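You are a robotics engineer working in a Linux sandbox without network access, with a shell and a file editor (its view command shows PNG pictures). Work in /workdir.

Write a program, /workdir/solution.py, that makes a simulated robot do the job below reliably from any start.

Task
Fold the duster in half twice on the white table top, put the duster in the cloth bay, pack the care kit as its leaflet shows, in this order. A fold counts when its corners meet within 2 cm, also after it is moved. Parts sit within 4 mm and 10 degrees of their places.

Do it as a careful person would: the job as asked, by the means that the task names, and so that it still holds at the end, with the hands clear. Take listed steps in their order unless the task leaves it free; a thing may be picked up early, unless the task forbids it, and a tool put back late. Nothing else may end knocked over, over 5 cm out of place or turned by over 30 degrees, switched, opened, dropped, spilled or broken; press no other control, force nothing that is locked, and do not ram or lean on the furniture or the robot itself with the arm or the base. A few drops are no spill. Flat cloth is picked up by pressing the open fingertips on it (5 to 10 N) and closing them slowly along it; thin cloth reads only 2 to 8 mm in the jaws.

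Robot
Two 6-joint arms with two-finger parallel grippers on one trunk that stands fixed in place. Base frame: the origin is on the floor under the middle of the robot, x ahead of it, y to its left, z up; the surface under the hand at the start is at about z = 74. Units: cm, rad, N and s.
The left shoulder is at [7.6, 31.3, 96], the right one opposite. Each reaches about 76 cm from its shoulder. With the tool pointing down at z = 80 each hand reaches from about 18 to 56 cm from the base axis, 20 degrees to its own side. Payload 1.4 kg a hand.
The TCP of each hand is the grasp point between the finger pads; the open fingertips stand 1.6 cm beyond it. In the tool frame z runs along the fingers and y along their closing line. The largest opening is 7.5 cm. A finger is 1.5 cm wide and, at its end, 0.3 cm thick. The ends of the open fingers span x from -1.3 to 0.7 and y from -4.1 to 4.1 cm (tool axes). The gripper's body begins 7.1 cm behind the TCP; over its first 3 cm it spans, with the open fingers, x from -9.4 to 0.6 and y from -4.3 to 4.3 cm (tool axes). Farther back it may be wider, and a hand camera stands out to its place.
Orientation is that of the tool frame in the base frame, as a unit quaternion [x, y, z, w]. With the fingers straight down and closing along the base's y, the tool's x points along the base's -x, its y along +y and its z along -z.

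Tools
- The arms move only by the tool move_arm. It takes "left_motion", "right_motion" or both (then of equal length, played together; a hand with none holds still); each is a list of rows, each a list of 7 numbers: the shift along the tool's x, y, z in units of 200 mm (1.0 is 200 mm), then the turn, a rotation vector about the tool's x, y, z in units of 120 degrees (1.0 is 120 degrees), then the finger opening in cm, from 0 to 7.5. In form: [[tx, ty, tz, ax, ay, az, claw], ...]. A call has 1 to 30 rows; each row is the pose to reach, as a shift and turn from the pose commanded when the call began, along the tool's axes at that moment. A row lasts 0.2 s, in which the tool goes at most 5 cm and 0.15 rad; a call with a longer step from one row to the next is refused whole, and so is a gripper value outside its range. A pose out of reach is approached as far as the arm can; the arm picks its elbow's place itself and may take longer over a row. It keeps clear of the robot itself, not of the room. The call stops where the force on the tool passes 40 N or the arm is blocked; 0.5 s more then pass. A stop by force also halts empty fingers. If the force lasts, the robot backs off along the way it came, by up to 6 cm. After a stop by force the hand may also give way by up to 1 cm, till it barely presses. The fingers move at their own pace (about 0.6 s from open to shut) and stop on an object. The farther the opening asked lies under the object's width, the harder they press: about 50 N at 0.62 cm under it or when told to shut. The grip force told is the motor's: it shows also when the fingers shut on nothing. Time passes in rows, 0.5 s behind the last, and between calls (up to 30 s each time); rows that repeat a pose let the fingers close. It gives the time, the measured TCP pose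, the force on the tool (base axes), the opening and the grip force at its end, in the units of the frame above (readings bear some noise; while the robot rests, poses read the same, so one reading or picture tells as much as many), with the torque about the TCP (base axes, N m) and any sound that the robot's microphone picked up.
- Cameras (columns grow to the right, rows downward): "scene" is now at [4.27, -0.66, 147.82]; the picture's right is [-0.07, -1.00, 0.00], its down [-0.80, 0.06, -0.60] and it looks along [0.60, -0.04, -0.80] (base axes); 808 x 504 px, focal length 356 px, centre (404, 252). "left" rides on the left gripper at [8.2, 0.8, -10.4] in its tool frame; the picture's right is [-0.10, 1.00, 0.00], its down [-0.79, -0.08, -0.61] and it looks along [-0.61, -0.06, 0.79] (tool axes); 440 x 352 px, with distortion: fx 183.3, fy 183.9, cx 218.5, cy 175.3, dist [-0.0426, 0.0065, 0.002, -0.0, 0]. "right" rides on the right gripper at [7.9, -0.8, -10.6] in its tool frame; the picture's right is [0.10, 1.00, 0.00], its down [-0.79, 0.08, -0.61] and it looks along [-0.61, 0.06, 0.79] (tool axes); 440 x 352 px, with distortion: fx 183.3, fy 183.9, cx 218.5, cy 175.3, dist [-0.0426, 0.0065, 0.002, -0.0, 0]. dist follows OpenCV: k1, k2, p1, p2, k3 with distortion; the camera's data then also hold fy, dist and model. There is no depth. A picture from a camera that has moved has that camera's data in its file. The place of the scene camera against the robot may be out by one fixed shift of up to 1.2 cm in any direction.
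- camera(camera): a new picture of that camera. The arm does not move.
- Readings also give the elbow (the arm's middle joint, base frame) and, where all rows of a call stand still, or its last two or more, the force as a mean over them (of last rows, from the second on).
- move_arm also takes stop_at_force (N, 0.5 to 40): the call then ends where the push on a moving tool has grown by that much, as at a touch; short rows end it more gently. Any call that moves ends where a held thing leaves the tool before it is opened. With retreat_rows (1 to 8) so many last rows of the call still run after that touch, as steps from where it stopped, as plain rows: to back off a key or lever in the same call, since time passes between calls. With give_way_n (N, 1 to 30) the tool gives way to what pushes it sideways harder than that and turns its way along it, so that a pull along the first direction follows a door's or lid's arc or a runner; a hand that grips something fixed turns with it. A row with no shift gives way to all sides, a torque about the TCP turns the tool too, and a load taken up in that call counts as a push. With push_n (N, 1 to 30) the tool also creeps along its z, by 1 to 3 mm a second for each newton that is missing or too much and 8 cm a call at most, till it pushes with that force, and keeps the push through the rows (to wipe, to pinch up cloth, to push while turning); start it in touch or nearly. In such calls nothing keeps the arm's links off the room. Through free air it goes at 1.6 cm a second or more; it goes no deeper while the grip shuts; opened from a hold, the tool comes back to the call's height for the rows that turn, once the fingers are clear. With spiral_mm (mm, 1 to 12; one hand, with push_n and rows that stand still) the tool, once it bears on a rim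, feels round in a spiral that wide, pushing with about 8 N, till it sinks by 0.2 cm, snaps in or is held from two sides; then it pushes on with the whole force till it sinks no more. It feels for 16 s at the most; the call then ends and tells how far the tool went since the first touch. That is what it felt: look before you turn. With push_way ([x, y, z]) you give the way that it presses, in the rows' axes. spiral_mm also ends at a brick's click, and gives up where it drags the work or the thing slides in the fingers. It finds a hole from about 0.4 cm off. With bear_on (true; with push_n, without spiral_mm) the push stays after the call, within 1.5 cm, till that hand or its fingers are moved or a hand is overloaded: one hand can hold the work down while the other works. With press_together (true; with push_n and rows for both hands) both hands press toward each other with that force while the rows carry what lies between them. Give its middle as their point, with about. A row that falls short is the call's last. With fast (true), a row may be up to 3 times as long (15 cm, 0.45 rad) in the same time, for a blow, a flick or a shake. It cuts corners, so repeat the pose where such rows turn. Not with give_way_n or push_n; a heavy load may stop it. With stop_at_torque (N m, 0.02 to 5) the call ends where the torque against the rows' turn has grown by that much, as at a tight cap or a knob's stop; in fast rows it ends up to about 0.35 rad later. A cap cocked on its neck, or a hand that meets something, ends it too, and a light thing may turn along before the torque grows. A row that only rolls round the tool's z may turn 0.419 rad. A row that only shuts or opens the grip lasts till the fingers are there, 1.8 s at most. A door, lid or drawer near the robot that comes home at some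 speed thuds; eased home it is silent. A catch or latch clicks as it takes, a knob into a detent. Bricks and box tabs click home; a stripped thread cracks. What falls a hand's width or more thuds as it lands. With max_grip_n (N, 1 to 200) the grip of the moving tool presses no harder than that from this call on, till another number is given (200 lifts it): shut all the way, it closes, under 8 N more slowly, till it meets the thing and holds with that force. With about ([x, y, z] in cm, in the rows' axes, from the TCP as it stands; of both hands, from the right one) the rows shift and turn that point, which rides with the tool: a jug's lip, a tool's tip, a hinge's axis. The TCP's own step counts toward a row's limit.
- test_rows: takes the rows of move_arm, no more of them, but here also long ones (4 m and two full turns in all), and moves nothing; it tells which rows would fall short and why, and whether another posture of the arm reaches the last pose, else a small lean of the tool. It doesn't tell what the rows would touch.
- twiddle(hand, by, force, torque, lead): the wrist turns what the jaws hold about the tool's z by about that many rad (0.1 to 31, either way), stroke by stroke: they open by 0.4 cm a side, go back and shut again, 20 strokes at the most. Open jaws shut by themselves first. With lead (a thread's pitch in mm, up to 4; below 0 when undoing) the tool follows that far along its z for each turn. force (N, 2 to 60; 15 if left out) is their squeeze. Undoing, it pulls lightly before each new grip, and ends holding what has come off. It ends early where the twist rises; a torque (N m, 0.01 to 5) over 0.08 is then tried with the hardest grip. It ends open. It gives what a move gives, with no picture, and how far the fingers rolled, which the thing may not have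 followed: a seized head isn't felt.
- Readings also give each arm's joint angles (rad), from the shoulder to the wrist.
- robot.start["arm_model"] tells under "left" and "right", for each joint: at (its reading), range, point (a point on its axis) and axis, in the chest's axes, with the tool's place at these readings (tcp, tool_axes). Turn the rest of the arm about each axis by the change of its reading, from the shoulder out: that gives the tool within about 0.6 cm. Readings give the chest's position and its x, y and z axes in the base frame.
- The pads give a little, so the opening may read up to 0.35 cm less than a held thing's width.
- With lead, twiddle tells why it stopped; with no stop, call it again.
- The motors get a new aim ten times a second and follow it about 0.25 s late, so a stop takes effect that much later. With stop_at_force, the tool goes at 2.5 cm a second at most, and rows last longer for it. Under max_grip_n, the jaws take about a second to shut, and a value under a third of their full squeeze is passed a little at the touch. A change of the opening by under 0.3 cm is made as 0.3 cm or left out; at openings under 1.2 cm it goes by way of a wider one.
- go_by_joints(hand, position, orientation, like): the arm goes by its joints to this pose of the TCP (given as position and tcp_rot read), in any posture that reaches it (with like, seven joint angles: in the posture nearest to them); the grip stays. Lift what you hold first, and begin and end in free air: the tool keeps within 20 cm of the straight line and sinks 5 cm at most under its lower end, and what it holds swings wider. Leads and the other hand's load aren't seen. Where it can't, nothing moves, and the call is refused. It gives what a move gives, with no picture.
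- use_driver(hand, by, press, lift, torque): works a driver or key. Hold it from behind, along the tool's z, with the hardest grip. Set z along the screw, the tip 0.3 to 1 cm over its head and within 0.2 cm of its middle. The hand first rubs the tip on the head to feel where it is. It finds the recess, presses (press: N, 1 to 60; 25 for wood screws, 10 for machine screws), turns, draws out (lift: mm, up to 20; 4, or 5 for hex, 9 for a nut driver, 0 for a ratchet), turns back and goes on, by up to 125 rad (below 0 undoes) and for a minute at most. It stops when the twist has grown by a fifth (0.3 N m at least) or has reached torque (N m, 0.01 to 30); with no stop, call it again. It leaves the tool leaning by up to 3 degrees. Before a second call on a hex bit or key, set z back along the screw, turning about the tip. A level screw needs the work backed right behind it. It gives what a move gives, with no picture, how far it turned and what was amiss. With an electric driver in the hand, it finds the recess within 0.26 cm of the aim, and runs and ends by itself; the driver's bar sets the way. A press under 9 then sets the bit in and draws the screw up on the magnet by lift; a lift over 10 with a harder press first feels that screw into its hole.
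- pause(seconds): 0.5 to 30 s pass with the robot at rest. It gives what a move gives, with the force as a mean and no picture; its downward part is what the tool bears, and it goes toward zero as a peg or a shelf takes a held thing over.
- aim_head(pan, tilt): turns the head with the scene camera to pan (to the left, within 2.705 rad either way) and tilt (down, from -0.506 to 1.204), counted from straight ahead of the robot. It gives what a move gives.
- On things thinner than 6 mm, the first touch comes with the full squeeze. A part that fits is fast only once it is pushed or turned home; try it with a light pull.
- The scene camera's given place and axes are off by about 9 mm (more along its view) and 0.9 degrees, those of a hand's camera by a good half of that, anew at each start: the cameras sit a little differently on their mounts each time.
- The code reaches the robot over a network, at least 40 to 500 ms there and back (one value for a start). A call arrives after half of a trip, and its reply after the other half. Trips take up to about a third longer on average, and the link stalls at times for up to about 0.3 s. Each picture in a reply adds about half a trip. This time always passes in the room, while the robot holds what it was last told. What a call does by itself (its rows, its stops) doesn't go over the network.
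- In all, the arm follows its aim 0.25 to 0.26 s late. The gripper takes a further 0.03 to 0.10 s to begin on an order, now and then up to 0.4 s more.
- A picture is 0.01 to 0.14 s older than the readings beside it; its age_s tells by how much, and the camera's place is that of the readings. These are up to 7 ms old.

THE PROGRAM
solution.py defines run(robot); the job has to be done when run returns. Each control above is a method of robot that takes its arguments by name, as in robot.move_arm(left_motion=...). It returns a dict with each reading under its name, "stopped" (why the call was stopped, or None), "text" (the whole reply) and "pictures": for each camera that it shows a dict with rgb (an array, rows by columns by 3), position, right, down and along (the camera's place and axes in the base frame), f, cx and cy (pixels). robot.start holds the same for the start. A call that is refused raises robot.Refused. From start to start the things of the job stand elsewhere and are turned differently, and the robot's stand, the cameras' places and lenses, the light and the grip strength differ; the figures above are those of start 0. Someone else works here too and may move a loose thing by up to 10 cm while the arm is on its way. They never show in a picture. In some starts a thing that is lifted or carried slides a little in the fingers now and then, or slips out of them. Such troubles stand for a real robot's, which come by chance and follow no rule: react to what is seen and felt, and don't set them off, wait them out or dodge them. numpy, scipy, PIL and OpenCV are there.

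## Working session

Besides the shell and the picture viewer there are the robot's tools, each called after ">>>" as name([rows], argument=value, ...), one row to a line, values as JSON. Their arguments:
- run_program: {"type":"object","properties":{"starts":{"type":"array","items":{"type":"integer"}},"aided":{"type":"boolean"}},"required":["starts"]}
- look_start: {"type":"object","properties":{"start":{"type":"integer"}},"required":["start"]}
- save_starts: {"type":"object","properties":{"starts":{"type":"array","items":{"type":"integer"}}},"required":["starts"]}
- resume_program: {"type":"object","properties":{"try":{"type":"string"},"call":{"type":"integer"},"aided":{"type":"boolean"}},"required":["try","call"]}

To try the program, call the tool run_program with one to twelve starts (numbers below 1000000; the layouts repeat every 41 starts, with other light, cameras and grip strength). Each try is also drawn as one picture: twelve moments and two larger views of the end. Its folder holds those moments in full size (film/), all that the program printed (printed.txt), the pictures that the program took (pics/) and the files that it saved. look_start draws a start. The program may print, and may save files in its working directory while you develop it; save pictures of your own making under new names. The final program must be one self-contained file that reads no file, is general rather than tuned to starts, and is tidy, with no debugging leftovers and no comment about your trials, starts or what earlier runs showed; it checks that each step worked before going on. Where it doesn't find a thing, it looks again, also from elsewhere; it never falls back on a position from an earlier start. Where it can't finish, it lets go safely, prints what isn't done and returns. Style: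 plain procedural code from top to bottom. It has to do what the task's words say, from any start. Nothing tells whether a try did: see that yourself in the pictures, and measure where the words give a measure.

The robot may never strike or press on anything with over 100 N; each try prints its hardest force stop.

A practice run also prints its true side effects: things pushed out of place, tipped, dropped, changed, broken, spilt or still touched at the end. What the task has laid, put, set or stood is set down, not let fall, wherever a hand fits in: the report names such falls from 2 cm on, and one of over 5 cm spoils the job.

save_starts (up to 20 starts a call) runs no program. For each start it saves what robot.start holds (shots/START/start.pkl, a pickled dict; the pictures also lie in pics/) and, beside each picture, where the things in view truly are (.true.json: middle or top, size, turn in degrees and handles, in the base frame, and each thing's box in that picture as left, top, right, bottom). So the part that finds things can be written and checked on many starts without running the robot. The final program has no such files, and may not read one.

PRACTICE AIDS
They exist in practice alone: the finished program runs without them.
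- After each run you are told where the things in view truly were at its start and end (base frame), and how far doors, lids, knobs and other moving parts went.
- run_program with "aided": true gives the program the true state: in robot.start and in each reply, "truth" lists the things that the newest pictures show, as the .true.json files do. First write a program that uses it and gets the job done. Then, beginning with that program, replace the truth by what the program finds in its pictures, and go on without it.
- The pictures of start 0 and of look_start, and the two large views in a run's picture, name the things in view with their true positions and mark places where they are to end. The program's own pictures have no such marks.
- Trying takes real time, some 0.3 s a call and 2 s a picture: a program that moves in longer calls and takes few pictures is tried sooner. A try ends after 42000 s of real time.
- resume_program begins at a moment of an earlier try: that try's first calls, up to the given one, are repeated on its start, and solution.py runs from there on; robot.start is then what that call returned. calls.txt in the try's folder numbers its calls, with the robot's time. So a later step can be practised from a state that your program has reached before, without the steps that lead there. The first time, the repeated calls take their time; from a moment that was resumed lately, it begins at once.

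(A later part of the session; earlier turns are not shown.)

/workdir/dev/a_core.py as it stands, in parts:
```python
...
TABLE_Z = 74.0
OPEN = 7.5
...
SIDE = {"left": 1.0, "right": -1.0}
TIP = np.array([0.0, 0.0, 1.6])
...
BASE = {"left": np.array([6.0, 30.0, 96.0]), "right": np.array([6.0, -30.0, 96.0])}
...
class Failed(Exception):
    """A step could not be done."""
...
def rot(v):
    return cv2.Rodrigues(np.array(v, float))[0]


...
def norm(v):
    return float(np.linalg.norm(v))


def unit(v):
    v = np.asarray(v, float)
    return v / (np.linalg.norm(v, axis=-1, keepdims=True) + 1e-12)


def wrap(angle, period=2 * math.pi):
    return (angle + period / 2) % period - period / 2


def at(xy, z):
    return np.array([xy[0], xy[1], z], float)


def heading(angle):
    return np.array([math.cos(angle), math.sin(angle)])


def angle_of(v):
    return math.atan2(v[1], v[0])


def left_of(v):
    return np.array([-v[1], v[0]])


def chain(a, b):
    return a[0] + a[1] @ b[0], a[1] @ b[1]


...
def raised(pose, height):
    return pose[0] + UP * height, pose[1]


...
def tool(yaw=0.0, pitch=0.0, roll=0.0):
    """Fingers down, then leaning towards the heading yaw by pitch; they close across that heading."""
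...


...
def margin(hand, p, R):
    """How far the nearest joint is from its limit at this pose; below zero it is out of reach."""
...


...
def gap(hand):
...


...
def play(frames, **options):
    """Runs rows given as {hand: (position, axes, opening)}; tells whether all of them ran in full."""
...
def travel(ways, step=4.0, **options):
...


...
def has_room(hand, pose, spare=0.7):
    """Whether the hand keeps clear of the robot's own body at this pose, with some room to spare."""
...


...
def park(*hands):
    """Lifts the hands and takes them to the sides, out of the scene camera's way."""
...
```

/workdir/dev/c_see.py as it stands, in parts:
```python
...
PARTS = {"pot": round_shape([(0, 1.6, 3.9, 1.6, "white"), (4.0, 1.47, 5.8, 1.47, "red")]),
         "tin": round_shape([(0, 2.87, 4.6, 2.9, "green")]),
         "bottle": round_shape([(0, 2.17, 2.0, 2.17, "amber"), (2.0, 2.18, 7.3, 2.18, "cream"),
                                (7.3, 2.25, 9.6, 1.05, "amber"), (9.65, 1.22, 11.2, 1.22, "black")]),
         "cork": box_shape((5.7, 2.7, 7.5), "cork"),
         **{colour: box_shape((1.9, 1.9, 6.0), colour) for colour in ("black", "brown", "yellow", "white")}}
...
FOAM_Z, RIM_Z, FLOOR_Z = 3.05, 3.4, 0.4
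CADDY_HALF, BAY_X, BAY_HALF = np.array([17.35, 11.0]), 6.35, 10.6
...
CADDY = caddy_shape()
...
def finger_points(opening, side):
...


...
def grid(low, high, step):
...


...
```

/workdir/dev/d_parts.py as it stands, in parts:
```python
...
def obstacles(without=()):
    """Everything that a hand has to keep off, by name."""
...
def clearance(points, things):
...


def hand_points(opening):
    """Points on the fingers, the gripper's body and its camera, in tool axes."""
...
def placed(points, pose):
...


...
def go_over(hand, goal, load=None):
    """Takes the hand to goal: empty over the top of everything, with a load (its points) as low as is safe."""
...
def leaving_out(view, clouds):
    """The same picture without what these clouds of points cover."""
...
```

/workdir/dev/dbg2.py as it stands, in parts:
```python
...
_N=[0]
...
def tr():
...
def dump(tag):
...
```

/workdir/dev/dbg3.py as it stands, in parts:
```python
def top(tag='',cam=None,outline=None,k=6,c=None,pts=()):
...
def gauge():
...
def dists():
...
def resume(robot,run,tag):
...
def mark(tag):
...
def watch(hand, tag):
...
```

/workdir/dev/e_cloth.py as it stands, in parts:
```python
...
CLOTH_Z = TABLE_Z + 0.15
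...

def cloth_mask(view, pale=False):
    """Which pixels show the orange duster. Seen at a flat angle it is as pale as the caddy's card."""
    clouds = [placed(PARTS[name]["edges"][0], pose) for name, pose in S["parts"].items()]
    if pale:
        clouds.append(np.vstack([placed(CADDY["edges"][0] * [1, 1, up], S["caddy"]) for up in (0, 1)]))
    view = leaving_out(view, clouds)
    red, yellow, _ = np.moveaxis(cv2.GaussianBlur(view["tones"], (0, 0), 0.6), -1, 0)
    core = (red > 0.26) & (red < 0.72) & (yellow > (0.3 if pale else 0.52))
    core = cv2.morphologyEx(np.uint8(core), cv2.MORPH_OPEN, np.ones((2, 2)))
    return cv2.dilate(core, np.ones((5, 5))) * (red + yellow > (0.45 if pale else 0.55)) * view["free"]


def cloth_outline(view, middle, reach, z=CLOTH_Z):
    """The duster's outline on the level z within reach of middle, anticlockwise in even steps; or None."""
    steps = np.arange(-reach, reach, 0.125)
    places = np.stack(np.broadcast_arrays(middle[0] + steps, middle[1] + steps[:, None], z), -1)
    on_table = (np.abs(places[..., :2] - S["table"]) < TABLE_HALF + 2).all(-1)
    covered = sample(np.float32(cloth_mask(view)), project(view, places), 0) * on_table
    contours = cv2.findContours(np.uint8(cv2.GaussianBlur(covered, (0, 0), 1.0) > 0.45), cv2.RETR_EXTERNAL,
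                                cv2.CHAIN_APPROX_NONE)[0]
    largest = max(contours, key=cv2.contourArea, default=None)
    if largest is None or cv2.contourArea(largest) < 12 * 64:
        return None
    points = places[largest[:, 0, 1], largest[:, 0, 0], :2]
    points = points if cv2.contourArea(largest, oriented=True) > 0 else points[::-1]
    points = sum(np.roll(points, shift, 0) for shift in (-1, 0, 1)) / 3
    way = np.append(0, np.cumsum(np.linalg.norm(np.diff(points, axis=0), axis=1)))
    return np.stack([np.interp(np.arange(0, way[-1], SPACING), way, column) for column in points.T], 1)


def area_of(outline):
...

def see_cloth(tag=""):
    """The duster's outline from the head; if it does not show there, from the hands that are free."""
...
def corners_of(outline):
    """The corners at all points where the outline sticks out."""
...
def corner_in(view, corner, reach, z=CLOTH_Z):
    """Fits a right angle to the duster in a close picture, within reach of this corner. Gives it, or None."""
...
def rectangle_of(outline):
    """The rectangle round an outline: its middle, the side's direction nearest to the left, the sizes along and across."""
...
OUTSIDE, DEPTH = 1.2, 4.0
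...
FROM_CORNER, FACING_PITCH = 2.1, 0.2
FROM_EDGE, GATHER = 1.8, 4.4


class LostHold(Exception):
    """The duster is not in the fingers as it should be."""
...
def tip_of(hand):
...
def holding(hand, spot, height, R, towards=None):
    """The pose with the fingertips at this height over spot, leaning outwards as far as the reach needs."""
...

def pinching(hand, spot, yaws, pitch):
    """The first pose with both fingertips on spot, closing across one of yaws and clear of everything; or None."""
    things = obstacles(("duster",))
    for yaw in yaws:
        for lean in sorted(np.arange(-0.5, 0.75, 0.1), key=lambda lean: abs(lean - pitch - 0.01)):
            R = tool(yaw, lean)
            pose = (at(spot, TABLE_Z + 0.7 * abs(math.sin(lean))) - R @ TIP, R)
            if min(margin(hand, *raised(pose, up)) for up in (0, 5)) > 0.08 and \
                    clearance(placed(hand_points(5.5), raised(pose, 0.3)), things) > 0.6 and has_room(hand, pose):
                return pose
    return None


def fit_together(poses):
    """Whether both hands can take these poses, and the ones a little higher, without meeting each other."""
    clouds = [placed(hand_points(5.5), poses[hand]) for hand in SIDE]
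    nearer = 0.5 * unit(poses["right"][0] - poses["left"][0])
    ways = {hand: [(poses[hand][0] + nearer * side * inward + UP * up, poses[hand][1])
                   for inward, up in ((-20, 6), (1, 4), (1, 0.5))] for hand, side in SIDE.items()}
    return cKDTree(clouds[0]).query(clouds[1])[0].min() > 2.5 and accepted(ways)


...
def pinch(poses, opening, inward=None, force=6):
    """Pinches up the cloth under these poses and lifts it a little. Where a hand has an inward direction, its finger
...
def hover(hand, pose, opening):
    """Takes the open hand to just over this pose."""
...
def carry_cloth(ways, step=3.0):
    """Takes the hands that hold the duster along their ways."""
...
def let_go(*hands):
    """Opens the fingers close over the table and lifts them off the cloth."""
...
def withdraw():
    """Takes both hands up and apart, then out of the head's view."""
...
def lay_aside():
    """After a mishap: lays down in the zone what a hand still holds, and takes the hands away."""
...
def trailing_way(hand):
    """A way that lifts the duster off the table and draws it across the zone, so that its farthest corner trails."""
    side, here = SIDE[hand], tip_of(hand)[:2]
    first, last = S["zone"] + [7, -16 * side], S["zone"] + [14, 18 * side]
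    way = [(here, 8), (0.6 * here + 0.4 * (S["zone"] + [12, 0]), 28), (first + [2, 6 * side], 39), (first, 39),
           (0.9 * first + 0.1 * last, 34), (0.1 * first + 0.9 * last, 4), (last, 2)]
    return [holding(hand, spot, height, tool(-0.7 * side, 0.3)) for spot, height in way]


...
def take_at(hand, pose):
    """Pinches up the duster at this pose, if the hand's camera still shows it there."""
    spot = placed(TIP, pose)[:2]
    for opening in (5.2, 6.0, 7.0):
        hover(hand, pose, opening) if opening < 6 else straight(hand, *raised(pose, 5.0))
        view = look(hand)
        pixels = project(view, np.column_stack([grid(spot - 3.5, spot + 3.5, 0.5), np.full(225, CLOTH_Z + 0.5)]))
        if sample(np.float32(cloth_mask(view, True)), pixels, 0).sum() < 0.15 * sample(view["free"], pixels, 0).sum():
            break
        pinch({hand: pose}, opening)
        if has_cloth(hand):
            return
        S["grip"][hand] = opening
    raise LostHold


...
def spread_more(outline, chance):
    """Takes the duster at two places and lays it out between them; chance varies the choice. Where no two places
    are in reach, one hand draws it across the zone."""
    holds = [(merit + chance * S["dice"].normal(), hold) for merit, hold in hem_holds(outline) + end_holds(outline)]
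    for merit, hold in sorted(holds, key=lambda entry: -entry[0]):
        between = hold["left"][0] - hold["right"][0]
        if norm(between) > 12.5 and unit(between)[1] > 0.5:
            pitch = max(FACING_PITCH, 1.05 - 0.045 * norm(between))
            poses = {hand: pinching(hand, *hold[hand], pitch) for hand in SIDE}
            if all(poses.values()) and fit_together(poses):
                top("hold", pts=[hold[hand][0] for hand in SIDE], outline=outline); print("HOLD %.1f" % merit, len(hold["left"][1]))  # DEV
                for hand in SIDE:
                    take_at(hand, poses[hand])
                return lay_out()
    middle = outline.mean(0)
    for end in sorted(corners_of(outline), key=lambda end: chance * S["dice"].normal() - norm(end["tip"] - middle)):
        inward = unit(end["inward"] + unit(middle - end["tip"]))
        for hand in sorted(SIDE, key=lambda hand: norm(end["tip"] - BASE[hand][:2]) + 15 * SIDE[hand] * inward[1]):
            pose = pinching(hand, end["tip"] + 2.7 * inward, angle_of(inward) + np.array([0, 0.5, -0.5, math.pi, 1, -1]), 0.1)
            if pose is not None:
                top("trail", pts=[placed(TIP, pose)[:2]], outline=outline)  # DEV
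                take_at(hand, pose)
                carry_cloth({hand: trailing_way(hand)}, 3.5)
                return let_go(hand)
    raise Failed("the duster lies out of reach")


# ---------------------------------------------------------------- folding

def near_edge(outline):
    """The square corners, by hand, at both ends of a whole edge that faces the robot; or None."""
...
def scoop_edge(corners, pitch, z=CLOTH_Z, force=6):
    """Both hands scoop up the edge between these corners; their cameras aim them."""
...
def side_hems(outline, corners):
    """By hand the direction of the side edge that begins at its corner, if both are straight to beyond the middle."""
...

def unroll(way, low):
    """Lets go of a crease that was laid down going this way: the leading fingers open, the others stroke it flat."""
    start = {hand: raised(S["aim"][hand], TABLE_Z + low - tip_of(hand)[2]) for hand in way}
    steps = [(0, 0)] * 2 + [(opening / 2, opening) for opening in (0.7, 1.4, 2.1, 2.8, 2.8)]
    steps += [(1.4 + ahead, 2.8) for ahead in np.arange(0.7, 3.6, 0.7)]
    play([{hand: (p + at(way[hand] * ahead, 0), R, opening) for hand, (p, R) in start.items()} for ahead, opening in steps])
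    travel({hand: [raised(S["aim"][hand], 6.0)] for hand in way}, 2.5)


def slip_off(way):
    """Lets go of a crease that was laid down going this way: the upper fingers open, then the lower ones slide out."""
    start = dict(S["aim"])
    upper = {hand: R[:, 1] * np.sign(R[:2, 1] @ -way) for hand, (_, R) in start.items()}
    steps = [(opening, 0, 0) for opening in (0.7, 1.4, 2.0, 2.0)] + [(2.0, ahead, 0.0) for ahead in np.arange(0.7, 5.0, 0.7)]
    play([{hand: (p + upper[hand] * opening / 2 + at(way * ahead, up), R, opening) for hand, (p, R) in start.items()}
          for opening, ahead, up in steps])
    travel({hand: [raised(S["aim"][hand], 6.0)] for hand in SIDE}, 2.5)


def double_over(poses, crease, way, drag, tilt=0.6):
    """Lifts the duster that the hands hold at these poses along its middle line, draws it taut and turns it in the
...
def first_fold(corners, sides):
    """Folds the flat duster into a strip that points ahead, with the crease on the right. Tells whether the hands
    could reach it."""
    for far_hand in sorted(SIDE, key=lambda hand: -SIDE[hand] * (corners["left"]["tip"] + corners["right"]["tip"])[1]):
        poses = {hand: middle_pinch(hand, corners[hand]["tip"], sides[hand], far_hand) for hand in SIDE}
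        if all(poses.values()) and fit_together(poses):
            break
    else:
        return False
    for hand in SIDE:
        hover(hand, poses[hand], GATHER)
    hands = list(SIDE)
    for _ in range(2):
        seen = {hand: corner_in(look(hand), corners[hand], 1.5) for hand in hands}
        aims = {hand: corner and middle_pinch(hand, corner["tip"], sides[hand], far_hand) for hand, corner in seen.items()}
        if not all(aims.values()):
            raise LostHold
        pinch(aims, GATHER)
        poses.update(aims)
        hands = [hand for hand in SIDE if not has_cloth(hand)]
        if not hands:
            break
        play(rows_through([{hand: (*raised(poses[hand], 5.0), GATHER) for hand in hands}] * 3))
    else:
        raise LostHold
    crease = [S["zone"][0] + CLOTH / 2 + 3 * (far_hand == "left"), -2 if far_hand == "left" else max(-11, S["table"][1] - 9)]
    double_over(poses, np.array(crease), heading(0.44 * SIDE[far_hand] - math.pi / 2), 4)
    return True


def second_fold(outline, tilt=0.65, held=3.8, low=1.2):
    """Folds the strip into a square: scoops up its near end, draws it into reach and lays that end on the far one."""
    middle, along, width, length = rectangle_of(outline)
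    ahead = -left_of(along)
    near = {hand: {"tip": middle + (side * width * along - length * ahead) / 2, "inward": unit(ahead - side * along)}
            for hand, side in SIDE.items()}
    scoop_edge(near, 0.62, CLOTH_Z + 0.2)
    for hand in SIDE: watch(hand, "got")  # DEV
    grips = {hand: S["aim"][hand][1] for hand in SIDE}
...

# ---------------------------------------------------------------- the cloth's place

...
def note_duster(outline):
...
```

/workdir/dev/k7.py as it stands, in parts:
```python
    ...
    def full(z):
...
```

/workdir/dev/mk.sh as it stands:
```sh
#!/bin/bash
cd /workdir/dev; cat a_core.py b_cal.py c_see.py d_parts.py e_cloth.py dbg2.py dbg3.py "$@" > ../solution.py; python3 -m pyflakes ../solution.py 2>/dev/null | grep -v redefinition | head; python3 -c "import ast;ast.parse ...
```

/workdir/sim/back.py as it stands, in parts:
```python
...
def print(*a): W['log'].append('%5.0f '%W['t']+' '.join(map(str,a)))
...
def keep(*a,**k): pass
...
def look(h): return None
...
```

```bash
cd /workdir; cp dev/e_cloth.py dev/e_cloth_v4.py; python3 - <<'EOF'
p='dev/e_cloth.py'; s=open(p).read()
def sub(a,b,new):
    global s
    i=s.index(a); j=s.index(b,i); s=s[:i]+new+s[j:]
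def rep(a,b):
    global s
    assert s.count(a)==1,(a,s.count(a)); s=s.replace(a,b)
sub('def cloth_mask(','def cloth_outline','''def cloth_mask(view, pale=False):
    """Which pixels show the orange duster. Seen at a flat angle it is pale; against the caddy's card it must not be."""
    view = leaving_out(view, [placed(PARTS[name]["edges"][0], pose) for name, pose in S["parts"].items()])
    caddy = np.vstack([placed(CADDY["edges"][0] * [1, 1, up], S["caddy"]) for up in (0, 1)])
    off_caddy = leaving_out(view, [caddy])["free"] > 0
    red, yellow, _ = np.moveaxis(cv2.GaussianBlur(view["tones"], (0, 0), 0.6), -1, 0)
    core = (red > 0.26) & (red < 0.72) & (yellow > np.where(off_caddy, 0.3 if pale else 0.52, 0.6))
    core = cv2.dilate(cv2.morphologyEx(np.uint8(core), cv2.MORPH_OPEN, np.ones((2, 2))), np.ones((5, 5)))
    return core * (red + yellow > np.where(off_caddy, 0.45 if pale else 0.55, 0.9)) * view["free"]


''')
sub('def pinching(','def fit_together','''def in_caddy_frame(spots):
    return (spots - S["caddy"][0][:2]) @ S["caddy"][1][:2, :2]


def level_at(spot):
    """How high over the table the duster rests at this spot."""
    x, y = in_caddy_frame(spot)
    if abs(x) > CADDY_HALF[0] or abs(y) > CADDY_HALF[1]:
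        return 0.0
    return FLOOR_Z if x > BAY_X - BAY_HALF else FOAM_Z


def cloth_obstacles():
    """What a hand has to keep off when it reaches for the duster, which may lie on the caddy or in its bay."""
    things = obstacles(("duster", "caddy", "bay"))
    pieces = [(-11, 0, 6.35, 11, FOAM_Z - 0.6)] + [(BAY_X + 10.8 * x, 10.8 * y, 0.5 + 10.5 * abs(y), 0.5 + 10.5 * abs(x), RIM_Z)
                                                   for x, y in ((1, 0), (-1, 0), (0, 1), (0, -1))]
    for k, (x, y, half_x, half_y, height) in enumerate(pieces):
        things[k] = (chain(S["caddy"], (np.array([x, y, 0]), np.eye(3))), np.array([half_x, half_y, height]), False)
    return things


def pinching(hand, spot, yaws, pitch):
    """The first pose with both fingertips on spot, closing across one of yaws and clear of everything; or None."""
    things = cloth_obstacles()
    for yaw in yaws:
        for lean in sorted(np.arange(-0.5, 0.75, 0.1), key=lambda lean: abs(lean - pitch - 0.01)):
            R = tool(yaw, lean)
            pose = (at(spot, TABLE_Z + level_at(spot) + 0.7 * abs(math.sin(lean))) - R @ TIP, R)
            if min(margin(hand, *raised(pose, up)) for up in (0, 5)) > 0.08 and \\
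                    clearance(placed(hand_points(5.5), raised(pose, 0.3)), things) > 0.6 and has_room(hand, pose):
                return pose
    return None


''')
rep('''    spot = placed(TIP, pose)[:2]
    for opening in (5.2''','''    spot = placed(TIP, pose)
    for opening in (5.2''')
rep('np.column_stack([grid(spot - 3.5, spot + 3.5, 0.5), np.full(225, CLOTH_Z + 0.5)])','np.column_stack([grid(spot[:2] - 3.5, spot[:2] + 3.5, 0.5), np.full(225, spot[2] + 0.5)])')
sub('''    middle = outline.mean(0)
    for end in sorted(corners_of(outline)''','''# ---------------------------------------------------------------- folding''','''    middle, places = outline.mean(0), []
    for end in sorted(corners_of(outline), key=lambda end: chance * S["dice"].normal() - norm(end["tip"] - middle)):
        places.append((end["tip"], unit(end["inward"] + unit(middle - end["tip"]))))
    for k in S["dice"].permutation(len(outline))[:30]:
        inward = left_of(unit(outline[k] - outline[k - 8]))
        places.append((outline[k - 4] + 2 * inward, inward))
    for edge, inward in places:
        for hand in sorted(SIDE, key=lambda hand: norm(edge - BASE[hand][:2]) + 15 * SIDE[hand] * inward[1]):
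            pose = pinching(hand, edge + 2.7 * inward, angle_of(inward) + np.array([0, 0.5, -0.5, math.pi, 1, -1]), 0.1)
            if pose is not None:
                top("trail", pts=[placed(TIP, pose)[:2]], outline=outline)  # DEV
                take_at(hand, pose)
                carry_cloth({hand: trailing_way(hand)}, 3.5)
                return let_go(hand)
    raise Failed("the duster lies out of reach")


''')
rep('way = [(here, 8), (0.6','way = [(here, 8 + 2 * level_at(here)), (0.6')
sub('def unroll(','def slip_off','')
rep('''    """Lets go of a crease that was laid down going this way: the upper fingers open, then the lower ones slide out."""''','''    """Lets go of what was laid down going this way: the upper fingers open, then the lower ones slide out."""''')
rep('''    travel({hand: [raised(S["aim"][hand], 6.0)] for hand in SIDE}, 2.5)


def double_over''','''    travel({hand: [raised(S["aim"][hand], 3.5)] for hand in SIDE}, 2.5)


def double_over''')
rep('''-2 if far_hand == "left" else max(-11, S["table"][1] - 9)]''','''
              max(-2, S["table"][1] + 1) if far_hand == "left" else max(-11, S["table"][1] - 9)]''')
s=s.replace('3 * (far_hand == "left"), \n','3 * (far_hand == "left"),\n')
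sub('def second_fold(','# ---------------------------------------------------------------- the cloth\'s place','''def facing(end, ahead, span, stations):
    """The ways of both hands, facing each other across a strip that runs ahead to end, through stations: how far
    short of that end, how high, and how much the fingers trail."""
    along = left_of(ahead)
    return {hand: [holding(hand, end + side * span / 2 * along - short * ahead, height,
                           rot(at(along * trail, 0)) @ tool(angle_of(-side * along), CLOSE_PITCH), ahead)
                   for short, height, trail in stations] for hand, side in SIDE.items()}


def end_corners(end, outward, width):
    """By hand, the corners of a strip's end as they should be."""
    along = left_of(outward) * np.sign(outward[0])
    return {hand: {"tip": end + side * width / 2 * along, "inward": unit(-outward - side * along)} for hand, side in SIDE.items()}


def smooth(end, ahead, span):
    """Strokes along just over the folded duster towards its open end; that drives a wave out of the top layer."""
    S["grip"] = {hand: 0.0 for hand in SIDE}
    travel(facing(end, ahead, span, [(4, 4.5, TRAIL), (10.5, 4, TRAIL)]))
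    sag = {hand: 0.0 for hand in SIDE}
    for short, height in ((10.5, 1.6), (9.5, 1.0), (7, STROKE), (4, STROKE), (1, STROKE), (-1.5, STROKE)):
        ways = facing(end, ahead, span, [(short, 0, TRAIL)])
        for hand, (pose,) in ways.items():
            sag[hand] = max(sag[hand] - 0.1, (S["aim"][hand][0] - S["pose"][hand][0])[2])
            lowest = min(placed(finger_points(0, side), pose)[:, 2].min() for side in (1, -1))
            ways[hand] = [raised(pose, TABLE_Z + height + sag[hand] - lowest)]
        travel(ways, 1.0)
        print("   stroke", short, [min(placed(finger_points(0, s), S["pose"][h])[:, 2].min() for s in (1, -1)).round(2) for h in SIDE], layers(ahead))  # DEV
    travel({hand: [raised(S["aim"][hand], 5.0)] for hand in SIDE})


def second_fold(outline):
    """Folds the strip into a square: scoops up its near end, draws the strip into reach, and lays that end on the far
    one by the hands' cameras."""
    middle, along, width, length = rectangle_of(outline)
    scoop_edge(end_corners(middle + left_of(along) * length / 2, left_of(along), width), CLOSE_PITCH, CLOTH_Z + 0.2)
    for hand in SIDE: watch(hand, "got")  # DEV
    span, ahead, here = width - 2 * FROM_CORNER - 0.2, heading(0), (tip_of("left") + tip_of("right"))[:2] / 2
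    end = np.array([max(43.0, S["table"][0] - 18), S["zone"][1]])
    carry_cloth(facing(here, -left_of(along), span, [(0, 4, 0), (-3, 13, 0)]), 2.0)
    carry_cloth(facing(end, ahead, span, [(7, 21, 0), (11, 20, 0), (15, 17.3, 0), (18.3, 14.5, 0), (16, 11, 0),
                                          (13, 9.2, 0), (9.5, 6.3, 0.3 * TRAIL)]), 1.5)
    far = {hand: corner_in(look(hand), corner, 4.0, CLOTH_Z + 0.2) for hand, corner in end_corners(end, ahead, width).items()}
    print("far", far, layers(ahead))  # DEV
    if not all(far.values()):
        raise LostHold
    ahead = -left_of(unit(far["left"]["tip"] - far["right"]["tip"]))
    end = far["left"]["tip"] - left_of(ahead) * (width / 2 + 0.4)
    carry_cloth(facing(end, ahead, span, [(HELD + 3.5, 3.6, TRAIL), (HELD + 0.8, 1.8, TRAIL)] + [(HELD, 1.3, TRAIL)] * 2), 1.2)
    for hand in SIDE: watch(hand, "down"); print(S["pose"][hand][1][:, 2], "tip-far", ((tip_of(hand)[:2] - far[hand]["tip"]) @ np.array([ahead, left_of(ahead)]).T))  # DEV
    slip_off(ahead)
    print("RELEASED", layers(ahead))  # DEV
    smooth(end, ahead, span + 0.8)
    print("SMOOTHED", layers(ahead))  # DEV
    S["open corner"] = angle_of(ahead) + math.pi / 4


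# ---------------------------------------------------------------- putting the duster in the bay

def diagonal_of(outline):
    """The middle of the folded duster, and the way from there to its open corner."""
    middle, along, width, length = rectangle_of(outline)
    S["open corner"] += wrap(angle_of(along) + math.pi / 4 - S["open corner"], math.pi / 2)
    out = heading(S["open corner"])
    return middle, out * (width + length) / math.sqrt(8)


def stow(outline):
    """Scoops up the corner where both creases meet, which holds all layers alike, and tows the duster into the bay."""
    middle, diagonal = diagonal_of(outline)
    corner, depth = {"tip": middle - diagonal, "inward": unit(diagonal)}, 5.0

    def scooping_pose(corner):
        return pinching("right", corner["tip"] + corner["inward"] * (depth - OUTSIDE) / 2,
                        angle_of(diagonal) - math.pi / 2 + np.array([0, 0.2, -0.2, 0.4]), 0.1)

    hover("right", scooping_pose(corner), depth + OUTSIDE)
    corner = corner_in(look("right"), corner, 2.0, CLOTH_Z + 0.35)
    pose = corner and scooping_pose(corner)
    if pose is None:
        raise LostHold
    pinch({"right": pose}, depth + OUTSIDE, {"right": unit(diagonal)}, 8)
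    watch("right", "got"); print("GOT", layers(heading(S["open corner"] - math.pi / 4)))  # DEV
    here, bay = tip_of("right")[:2], placed(np.array([BAY_X, 0, 0]), S["caddy"])[:2]
    way = heading(angle_of(S["caddy"][1][:, 0]) - 0.87)
    swing = wrap(angle_of(way) - angle_of(-diagonal))
    approach = np.maximum(bay - 25 * way, [28, -math.inf])
    stations = [(here - 2 * unit(diagonal), 3, 0), (0.6 * here + 0.4 * approach, 3, 0.6), (approach, 3.5, 1)]
    stations += [(bay + way * gone, height, 1) for gone, height in ((-19, 6), (-14, 7), (-9, 6.5), (-1.5, 5.2))]
    carry_cloth({"right": [holding("right", spot, height, rot([0, 0, swing * share]) @ pose[1])
                           for spot, height, share in stations]}, 1.5)
    watch("right", "wall"); print("WALL", layers(heading(angle_of(-way) - math.pi / 4)))  # DEV
    carry_cloth({"right": [holding("right", bay + way * gone, height, rot([0, 0, swing]) @ pose[1])
                           for gone, height in ((2, 3.2), (5.5, 1.6))]}, 1.2)
    p, R = S["aim"]["right"]
    leading = R[:, 1] * np.sign(R[:2, 1] @ way)
    play([{"right": (p + leading * opening / 2, R, opening)} for opening in (0.6, 1.2, 1.8, 2.4, 3.0, 3.0)])
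    travel({"right": [(S["aim"]["right"][0] - R[:, 2] * 5, R), raised(S["aim"]["right"], 8.0)]}, 2.0)
    S["open corner"] = angle_of(-way)


def corner_view(hand, outline):
    """A close picture of the folded duster's open corner, from outside and above."""
    middle, diagonal = diagonal_of(outline)
    spot = middle + diagonal - 2.5 * unit(diagonal)
    S["grip"][hand] = OPEN
    go_over(hand, holding(hand, spot, 3.0 + 4 * level_at(spot), tool(angle_of(-diagonal), 0.0)))
    return look(hand)


def is_strip(outline):
    _, along, width, length = rectangle_of(outline)
    print("is_strip", width, length, area_of(outline) / (width * length))  # DEV
    return 13.9 < width < 15.7 and 28 < length < 30.6 and area_of(outline) > 0.9 * width * length and along[1] > 0.75


def is_square(outline):
    _, _, width, length = rectangle_of(outline)
    print("is_square", width, length, area_of(outline) / (width * length))  # DEV
    return 13.5 < min(width, length) and max(width, length) < 16.3 and area_of(outline) > 0.88 * width * length


def is_in_bay(outline):
    return np.abs(in_caddy_frame(outline) - [BAY_X, 0]).max() < BAY_HALF + 0.6


''')
rep('''FROM_EDGE, GATHER = 1.8, 4.4
''','''FROM_EDGE, GATHER = 1.8, 4.4
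# Across the strip the hands lean apart farther. Laying an end down, the fingers trail, and stop short of its place.
CLOSE_PITCH, TRAIL, HELD, STROKE = 0.62, 0.65, 2.6, 0.75
''')
open(p,'w').write(s)
EOF
cat >> dev/dbg3.py <<'EOF'
def set_layers(outline):
    if not tr(): return
    C=np.array(tr()[0]); o=np.argsort(C[:,0]); far,near=sorted(o[2:],key=lambda i:C[i,2]),list(o[:2])
    near.sort(key=lambda i:(i-far[1])%2==0)
    S['layers']=far+near
def layers(ahead):
    if not tr() or 'layers' not in S: return
    S['truth']={t['name']:t for t in S['last'].get('truth',[])} if S['last'].get('truth') and 0 else S['truth']
    C=np.array(tr()[0])[S['layers']]; A=np.array([[*ahead,0],[*left_of(ahead),0],[0,0,1]])
    return ' '.join('(%.1f %.1f %.1f)'%tuple(v) for v in ((C-at(C[0],74))@A.T)[1:])+' max %.1f'%max(dists())
def sample_view(view,tag,ahead):
    _N[0]+=1
    pickle.dump(dict(view={k:view[k] for k in('pose','f','c','dist','rgb','name','gap','tool')},truth=tr(),gauge=gauge(),
        S={k:v for k,v in S.items() if k in('fix','own gripper','caddy','table','parts','layers','open corner','zone','far')}),open(f'v{_N[0]:03d}_{tag}.pkl','wb'))
    keep(view,tag); print(tag.upper(),layers(ahead))
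EOF
cat > dev/j7.py <<'EOF'

def cycles(folds, limit, most=9):
    t0, steps, done = S['last']['time'], 0, 0
    while S['last']['time'] < t0 + limit and done < most:
        try:
            withdraw()
            outline = see_cloth('loop')
            note_duster(outline)
            if folds == 3:
                print('INBAY', is_in_bay(outline), is_square(outline))
                sample_view(corner_view('right', outline), 'bay', heading(S['open corner'] - math.pi / 4))
                folds, done = 0, done + 1
            elif folds == 2 and is_square(outline):
                mark('packet%d' % _N[0])
                sample_view(corner_view('left', outline), 'packet', heading(S['open corner'] - math.pi / 4)); park('left')
                stow(outline); folds = 3
            elif folds == 1 and is_strip(outline):
                set_layers(outline); print('STRIP', layers(-left_of(rectangle_of(outline)[1]))); mark('strip%d' % _N[0])
                second_fold(outline); folds = 2
            else:
                if folds: print('REJECTED', folds, dists())
                folds = 0
                edge = area_of(outline) > 560 and near_edge(outline)
                sides = edge and side_hems(outline, edge)
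                print('EDGE' if edge else 'no edge', steps, sides)
                if sides and first_fold(edge, sides):
                    folds, steps = 1, 0
                else:
                    steps += 1
                    spread_more(outline, 0.5 * (steps - 1))
        except LostHold:
            import traceback
            print('LOST', gap('left'), gap('right'), [f.name for f in traceback.extract_tb(__import__('sys').exc_info()[2])][1:]); lay_aside(); steps += 1
EOF
cat > dev/j8.py <<'EOF'

def run(robot):
    resume(robot, '053_start11', 'strip')
    cycles(1, 300, 1)
EOF
dev/mk.sh j7.py j8.py
```

```text
(no output)
```

>>> resume_program(try="053_start11", call=340, aided=true)

```text
start 11: the program ran to its end; ended at 664 s after 96 calls; force stops 0; side effects: none; picture: runs/072_start11/film.png
truly, at the start (base frame, cm): duster middle [52.4, -10.5, 76.5], its own corners [[47.9, -13.5, 74.1], [56.0, -19.0, 74.1], [47.2, -16.3, 78.2], [48.5, 1.3, 74.1]], 22% lying open; white table top top [56.0, -12.0, 74.0], turned -90.0 degrees; cloth bay top [49.5, -44.5, 74.4], turned -90.0 degrees; worktop oil bottle middle [30.3, 18.4, 79.6], turned 161.0 degrees; green beeswax tin middle [56.3, 16.6, 76.3], turned 119.0 degrees; touch up pot middle [37.6, 0.8, 76.9], turned 123.0 degrees; cork block middle [27.1, 9.8, 77.7], turned 121.0 degrees; brown filler stick middle [44.5, 14.9, 77.0], turned -80.0 degrees; white filler stick middle [51.9, 28.7, 77.0], turned 129.0 degrees; black filler stick middle [38.8, 24.9, 77.0], turned -58.0 degrees; yellow filler stick middle [68.0, 16.4, 77.0], turned -164.0 degrees; care kit caddy middle [43.1, -44.5, 75.7], turned -90.0 degrees; folded shorts middle [41.0, 68.8, 76.4], turned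 -89.0 degrees; folded shorts middle [40.4, 67.9, 74.8], turned -91.0 degrees
truly, at the end (base frame, cm): duster middle [49.9, -43.4, 74.8], its own corners [[41.5, -47.2, 74.5], [41.3, -47.7, 74.6], [41.0, -47.7, 74.7], [42.3, -47.3, 74.8]], 26% lying open; white table top top [56.0, -12.0, 74.0], turned -90.0 degrees; cloth bay top [49.5, -44.5, 74.4], turned -90.0 degrees; worktop oil bottle middle [33.9, 32.2, 79.6], turned -168.0 degrees; green beeswax tin middle [55.3, 38.3, 76.3], turned 143.0 degrees; touch up pot middle [30.0, 22.2, 76.9], turned 148.0 degrees; cork block middle [43.9, 38.2, 77.7], turned -167.0 degrees; brown filler stick middle [29.9, 40.3, 77.0], turned -65.0 degrees; white filler stick middle [51.9, 28.7, 77.0], turned 129.0 degrees; black filler stick middle [38.8, 24.9, 77.0], turned -58.0 degrees; yellow filler stick middle [68.0, 16.4, 77.0], turned -164.0 degrees; care kit caddy middle [43.1, -44.5, 75.7], turned -90.0 degrees; care kit leaflet middle [75.3, -36.4, 87.3], turned -90.0 degrees; folded shorts middle [41.0, 68.8, 76.4], turned -89.0 degrees; folded shorts middle [40.4, 67.9, 74.8], turned -91.0 degrees
```

```bash
cd /workdir; r=$(ls runs | tail -1); grep -v bear runs/$r/log.txt | cut -c1-200; W=1900 python3 dev/sel.py '.' 240 $r:4:99
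```

```text
 511.4 top 1 loop ([[56.6, -2.5, 74.4], [56.1, -2.0, 74.4], [27.2, 1.4, 75.2], [27.1, 0.7, 74.1]], 0.52, 75.5) area 429 [0.7, 29.1, 1.3, 29.7, 29.7, 29.1]
 511.4 is_strip 15.002435684204102 30.142915725708008 0.9497156218551959
 511.4 STRIP (0.6 -0.4 0.4) (-29.1 -0.7 0.1) (-29.1 -0.0 1.2) max 29.7
 513.3 MARK strip1
 530.4 corner left 0.80 [25.75  1.76] [ 0.  -0.8] 0.00 (3, array([ 0.1, -0.4]))
 530.4 corner right 0.81 [ 24.   -13.14] [0.2 0.1] 0.06 (3, array([ 1.7, 13.6]))
 548.6    pinch left [26.9  -1.29] down [ 0.14 -0.13  0.08] got [ 2.12 -0.67  0.08] gap 0.21 (3, array([-3. ,  2.4]))
 548.6    pinch right [ 25.72 -11.02] down [0.22 0.   0.15] got [2.   0.12 0.19] gap 0.27 (3, array([-1.7, 11.7]))
 548.6 got ([[55.3, -2.1, 74.3], [54.7, -1.7, 74.4], [30.4, 0.6, 76.8], [30.3, -0.4, 76.8]], 0.45, 79.3) [0.7, 24.5, 1.0, 25.2, 25.2, 24.6] 0.21 tip [28.9  -1.77 77.07]
 548.6 got ([[55.3, -2.1, 74.3], [54.7, -1.7, 74.4], [30.4, 0.6, 76.8], [30.3, -0.4, 76.8]], 0.45, 79.3) [0.7, 24.5, 1.0, 25.2, 25.2, 24.6] 0.27 tip [ 27.58 -11.13  77.67]
 557.6 corner left 0.81 [43.   0.5] [-0.3  0.3] 0.00 (1, array([-0.3, -0.5]))
 557.6 corner right 0.82 [ 43.  -14.5] [0.  0.1] 0.06 (0, array([-0. , 14.4]))
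 557.6 far {'left': {'tip': array([42.7,  0.8]), 'inward': array([-0.71, -0.71])}, 'right': {'tip': array([ 43. , -14.4]), 'inward': array([-0.75,  0.66])}} (0.6 -0.3 0.4) (-8.6 -1.1 6.5) (-8.6 -0.1 6
 562.1 down ([[44.7, 0.3, 74.2], [44.2, 0.6, 74.2], [41.0, 0.5, 75.3], [41.0, -0.6, 75.3]], 0.26, 76.6) [0.6, 3.4, 1.1, 4.0, 3.9, 3.6] 0.21 tip [40.35 -2.19 75.51]
 562.1 [-0.46 -0.61 -0.65] tip-far [-2.41 -2.95]
 562.1 down ([[44.7, 0.3, 74.2], [44.2, 0.6, 74.2], [41.0, 0.5, 75.3], [41.0, -0.6, 75.3]], 0.26, 76.6) [0.6, 3.4, 1.1, 4.0, 3.9, 3.6] 0.27 tip [ 40.02 -11.71  75.52]
 562.1 [-0.49  0.59 -0.64] tip-far [-2.92  2.75]
 565.7    PLAY None ['right hand out of reach, approached as far as the arm can: row 9 (row 9: joint 4 at its end (1 is at the shoulder); short by 0.7 cm and 0.0 rad)']
 567.0 RELEASED (0.5 -0.3 0.2) (-3.2 -1.1 1.3) (-3.2 -0.0 1.3) max 4.0
 569.9    stroke 10.5 [np.float64(75.96), np.float64(76.24)] (0.5 -0.3 0.2) (-3.2 -1.1 1.3) (-3.2 -0.0 1.3) max 4.0
 571.0    stroke 9.5 [np.float64(75.16), np.float64(75.34)] (0.5 -0.3 0.2) (-3.2 -1.1 1.3) (-3.2 -0.0 1.3) max 4.0
 572.5    stroke 7 [np.float64(74.89), np.float64(74.94)] (0.5 -0.3 0.2) (-3.2 -1.1 1.3) (-3.2 -0.0 1.3) max 4.0
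 574.1    stroke 4 [np.float64(74.84), np.float64(74.91)] (0.5 -0.3 0.2) (-3.2 -1.1 1.3) (-3.2 -0.0 1.3) max 4.0
 575.4    stroke 1 [np.float64(74.76), np.float64(74.86)] (0.5 -0.3 0.2) (-3.2 -1.1 1.3) (-3.2 -0.0 1.3) max 4.0
 576.8    stroke -1.5 [np.float64(74.4), np.float64(74.89)] (0.5 -0.3 0.2) (-3.2 -1.1 1.3) (-3.2 -0.0 1.3) max 4.0
 578.0 SMOOTHED (0.5 -0.3 0.2) (-3.2 -1.1 1.3) (-3.2 -0.0 1.3) max 4.0
 579.0    PLAY None ['right hand out of reach, approached as far as the arm can: row 1 (row 1: joint 4 at its end (1 is at the shoulder); short by 2.5 cm and 0.017 rad)']
 582.4    PLAY None ['right hand out of reach, approached as far as the arm can: row 13 (row 13: joint 4 at its end (1 is at the shoulder); short by 0.9 cm and 0.035 rad)']
 592.7 top 10 loop ([[43.0, 4.2, 74.1], [42.7, 4.0, 74.2], [43.6, 4.2, 74.2], [43.7, 2.6, 74.4]], 0.27, 76.3) area 214 [0.4, 0.9, 1.6, 1.8, 0.6, 1.7]
 592.7 is_square 14.881449699401855 15.224964141845703 0.9436299767309458
 594.4 MARK packet10
 605.9    PLAY None ['left hand out of reach, approached as far as the arm can: row 13 (row 13: joint 6 at its end (1 is at the shoulder); short by 2.6 cm and 0.14 rad)']
 605.9 PACKET (0.1 0.3 0.1) (1.6 -0.6 0.4) (0.6 0.7 0.2) max 1.8
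 621.9 corner right 0.82 [33.03 -7.7 ] [-0.1  0. ] 0.06 (3, array([ 9.5, 10.2]))
 635.3    pinch right [34.78 -7.28] down [0.33 0.18 0.2 ] got [2.85 1.07 0.29] gap 0.39 (3, array([5.9, 9.8]))
 635.3 got ([[42.0, 3.3, 74.2], [41.6, 3.2, 74.2], [42.5, 3.3, 74.2], [42.5, 1.8, 74.4]], 0.23, 77.7) [0.4, 0.9, 1.5, 1.6, 0.5, 1.7] 0.39 tip [36.54 -7.29 75.72]
 635.3 GOT (0.3 0.3 0.2) (1.5 -0.6 0.4) (0.7 0.6 0.2) max 1.7
 645.9 wall ([[38.9, -43.1, 76.0], [38.9, -43.4, 76.5], [38.9, -43.2, 77.1], [39.5, -42.9, 76.4]], 0.2, 82.1) [0.6, 0.6, 1.0, 0.7, 1.1, 0.8] 0.39 tip [ 47.35 -43.33  80.16]
 645.9 WALL (0.3 0.0 2.0) (0.6 -0.6 2.4) (0.2 0.0 3.1) max 1.1
 658.5 top 16 loop ([[41.5, -47.2, 74.5], [41.3, -47.7, 74.6], [41.0, -47.7, 74.7], [42.3, -47.3, 74.8]], 0.26, 76.7) area 208 [0.5, 0.3, 1.4, 0.9, 0.7, 1.1]
 658.5 is_square 15.111981391906738 15.661195755004883 0.8807902644644002
 658.5 INBAY True True
 663.6 BAY (0.5 -0.0 0.5) (0.7 -0.8 0.8) (-0.1 0.3 0.7) max 1.4
```

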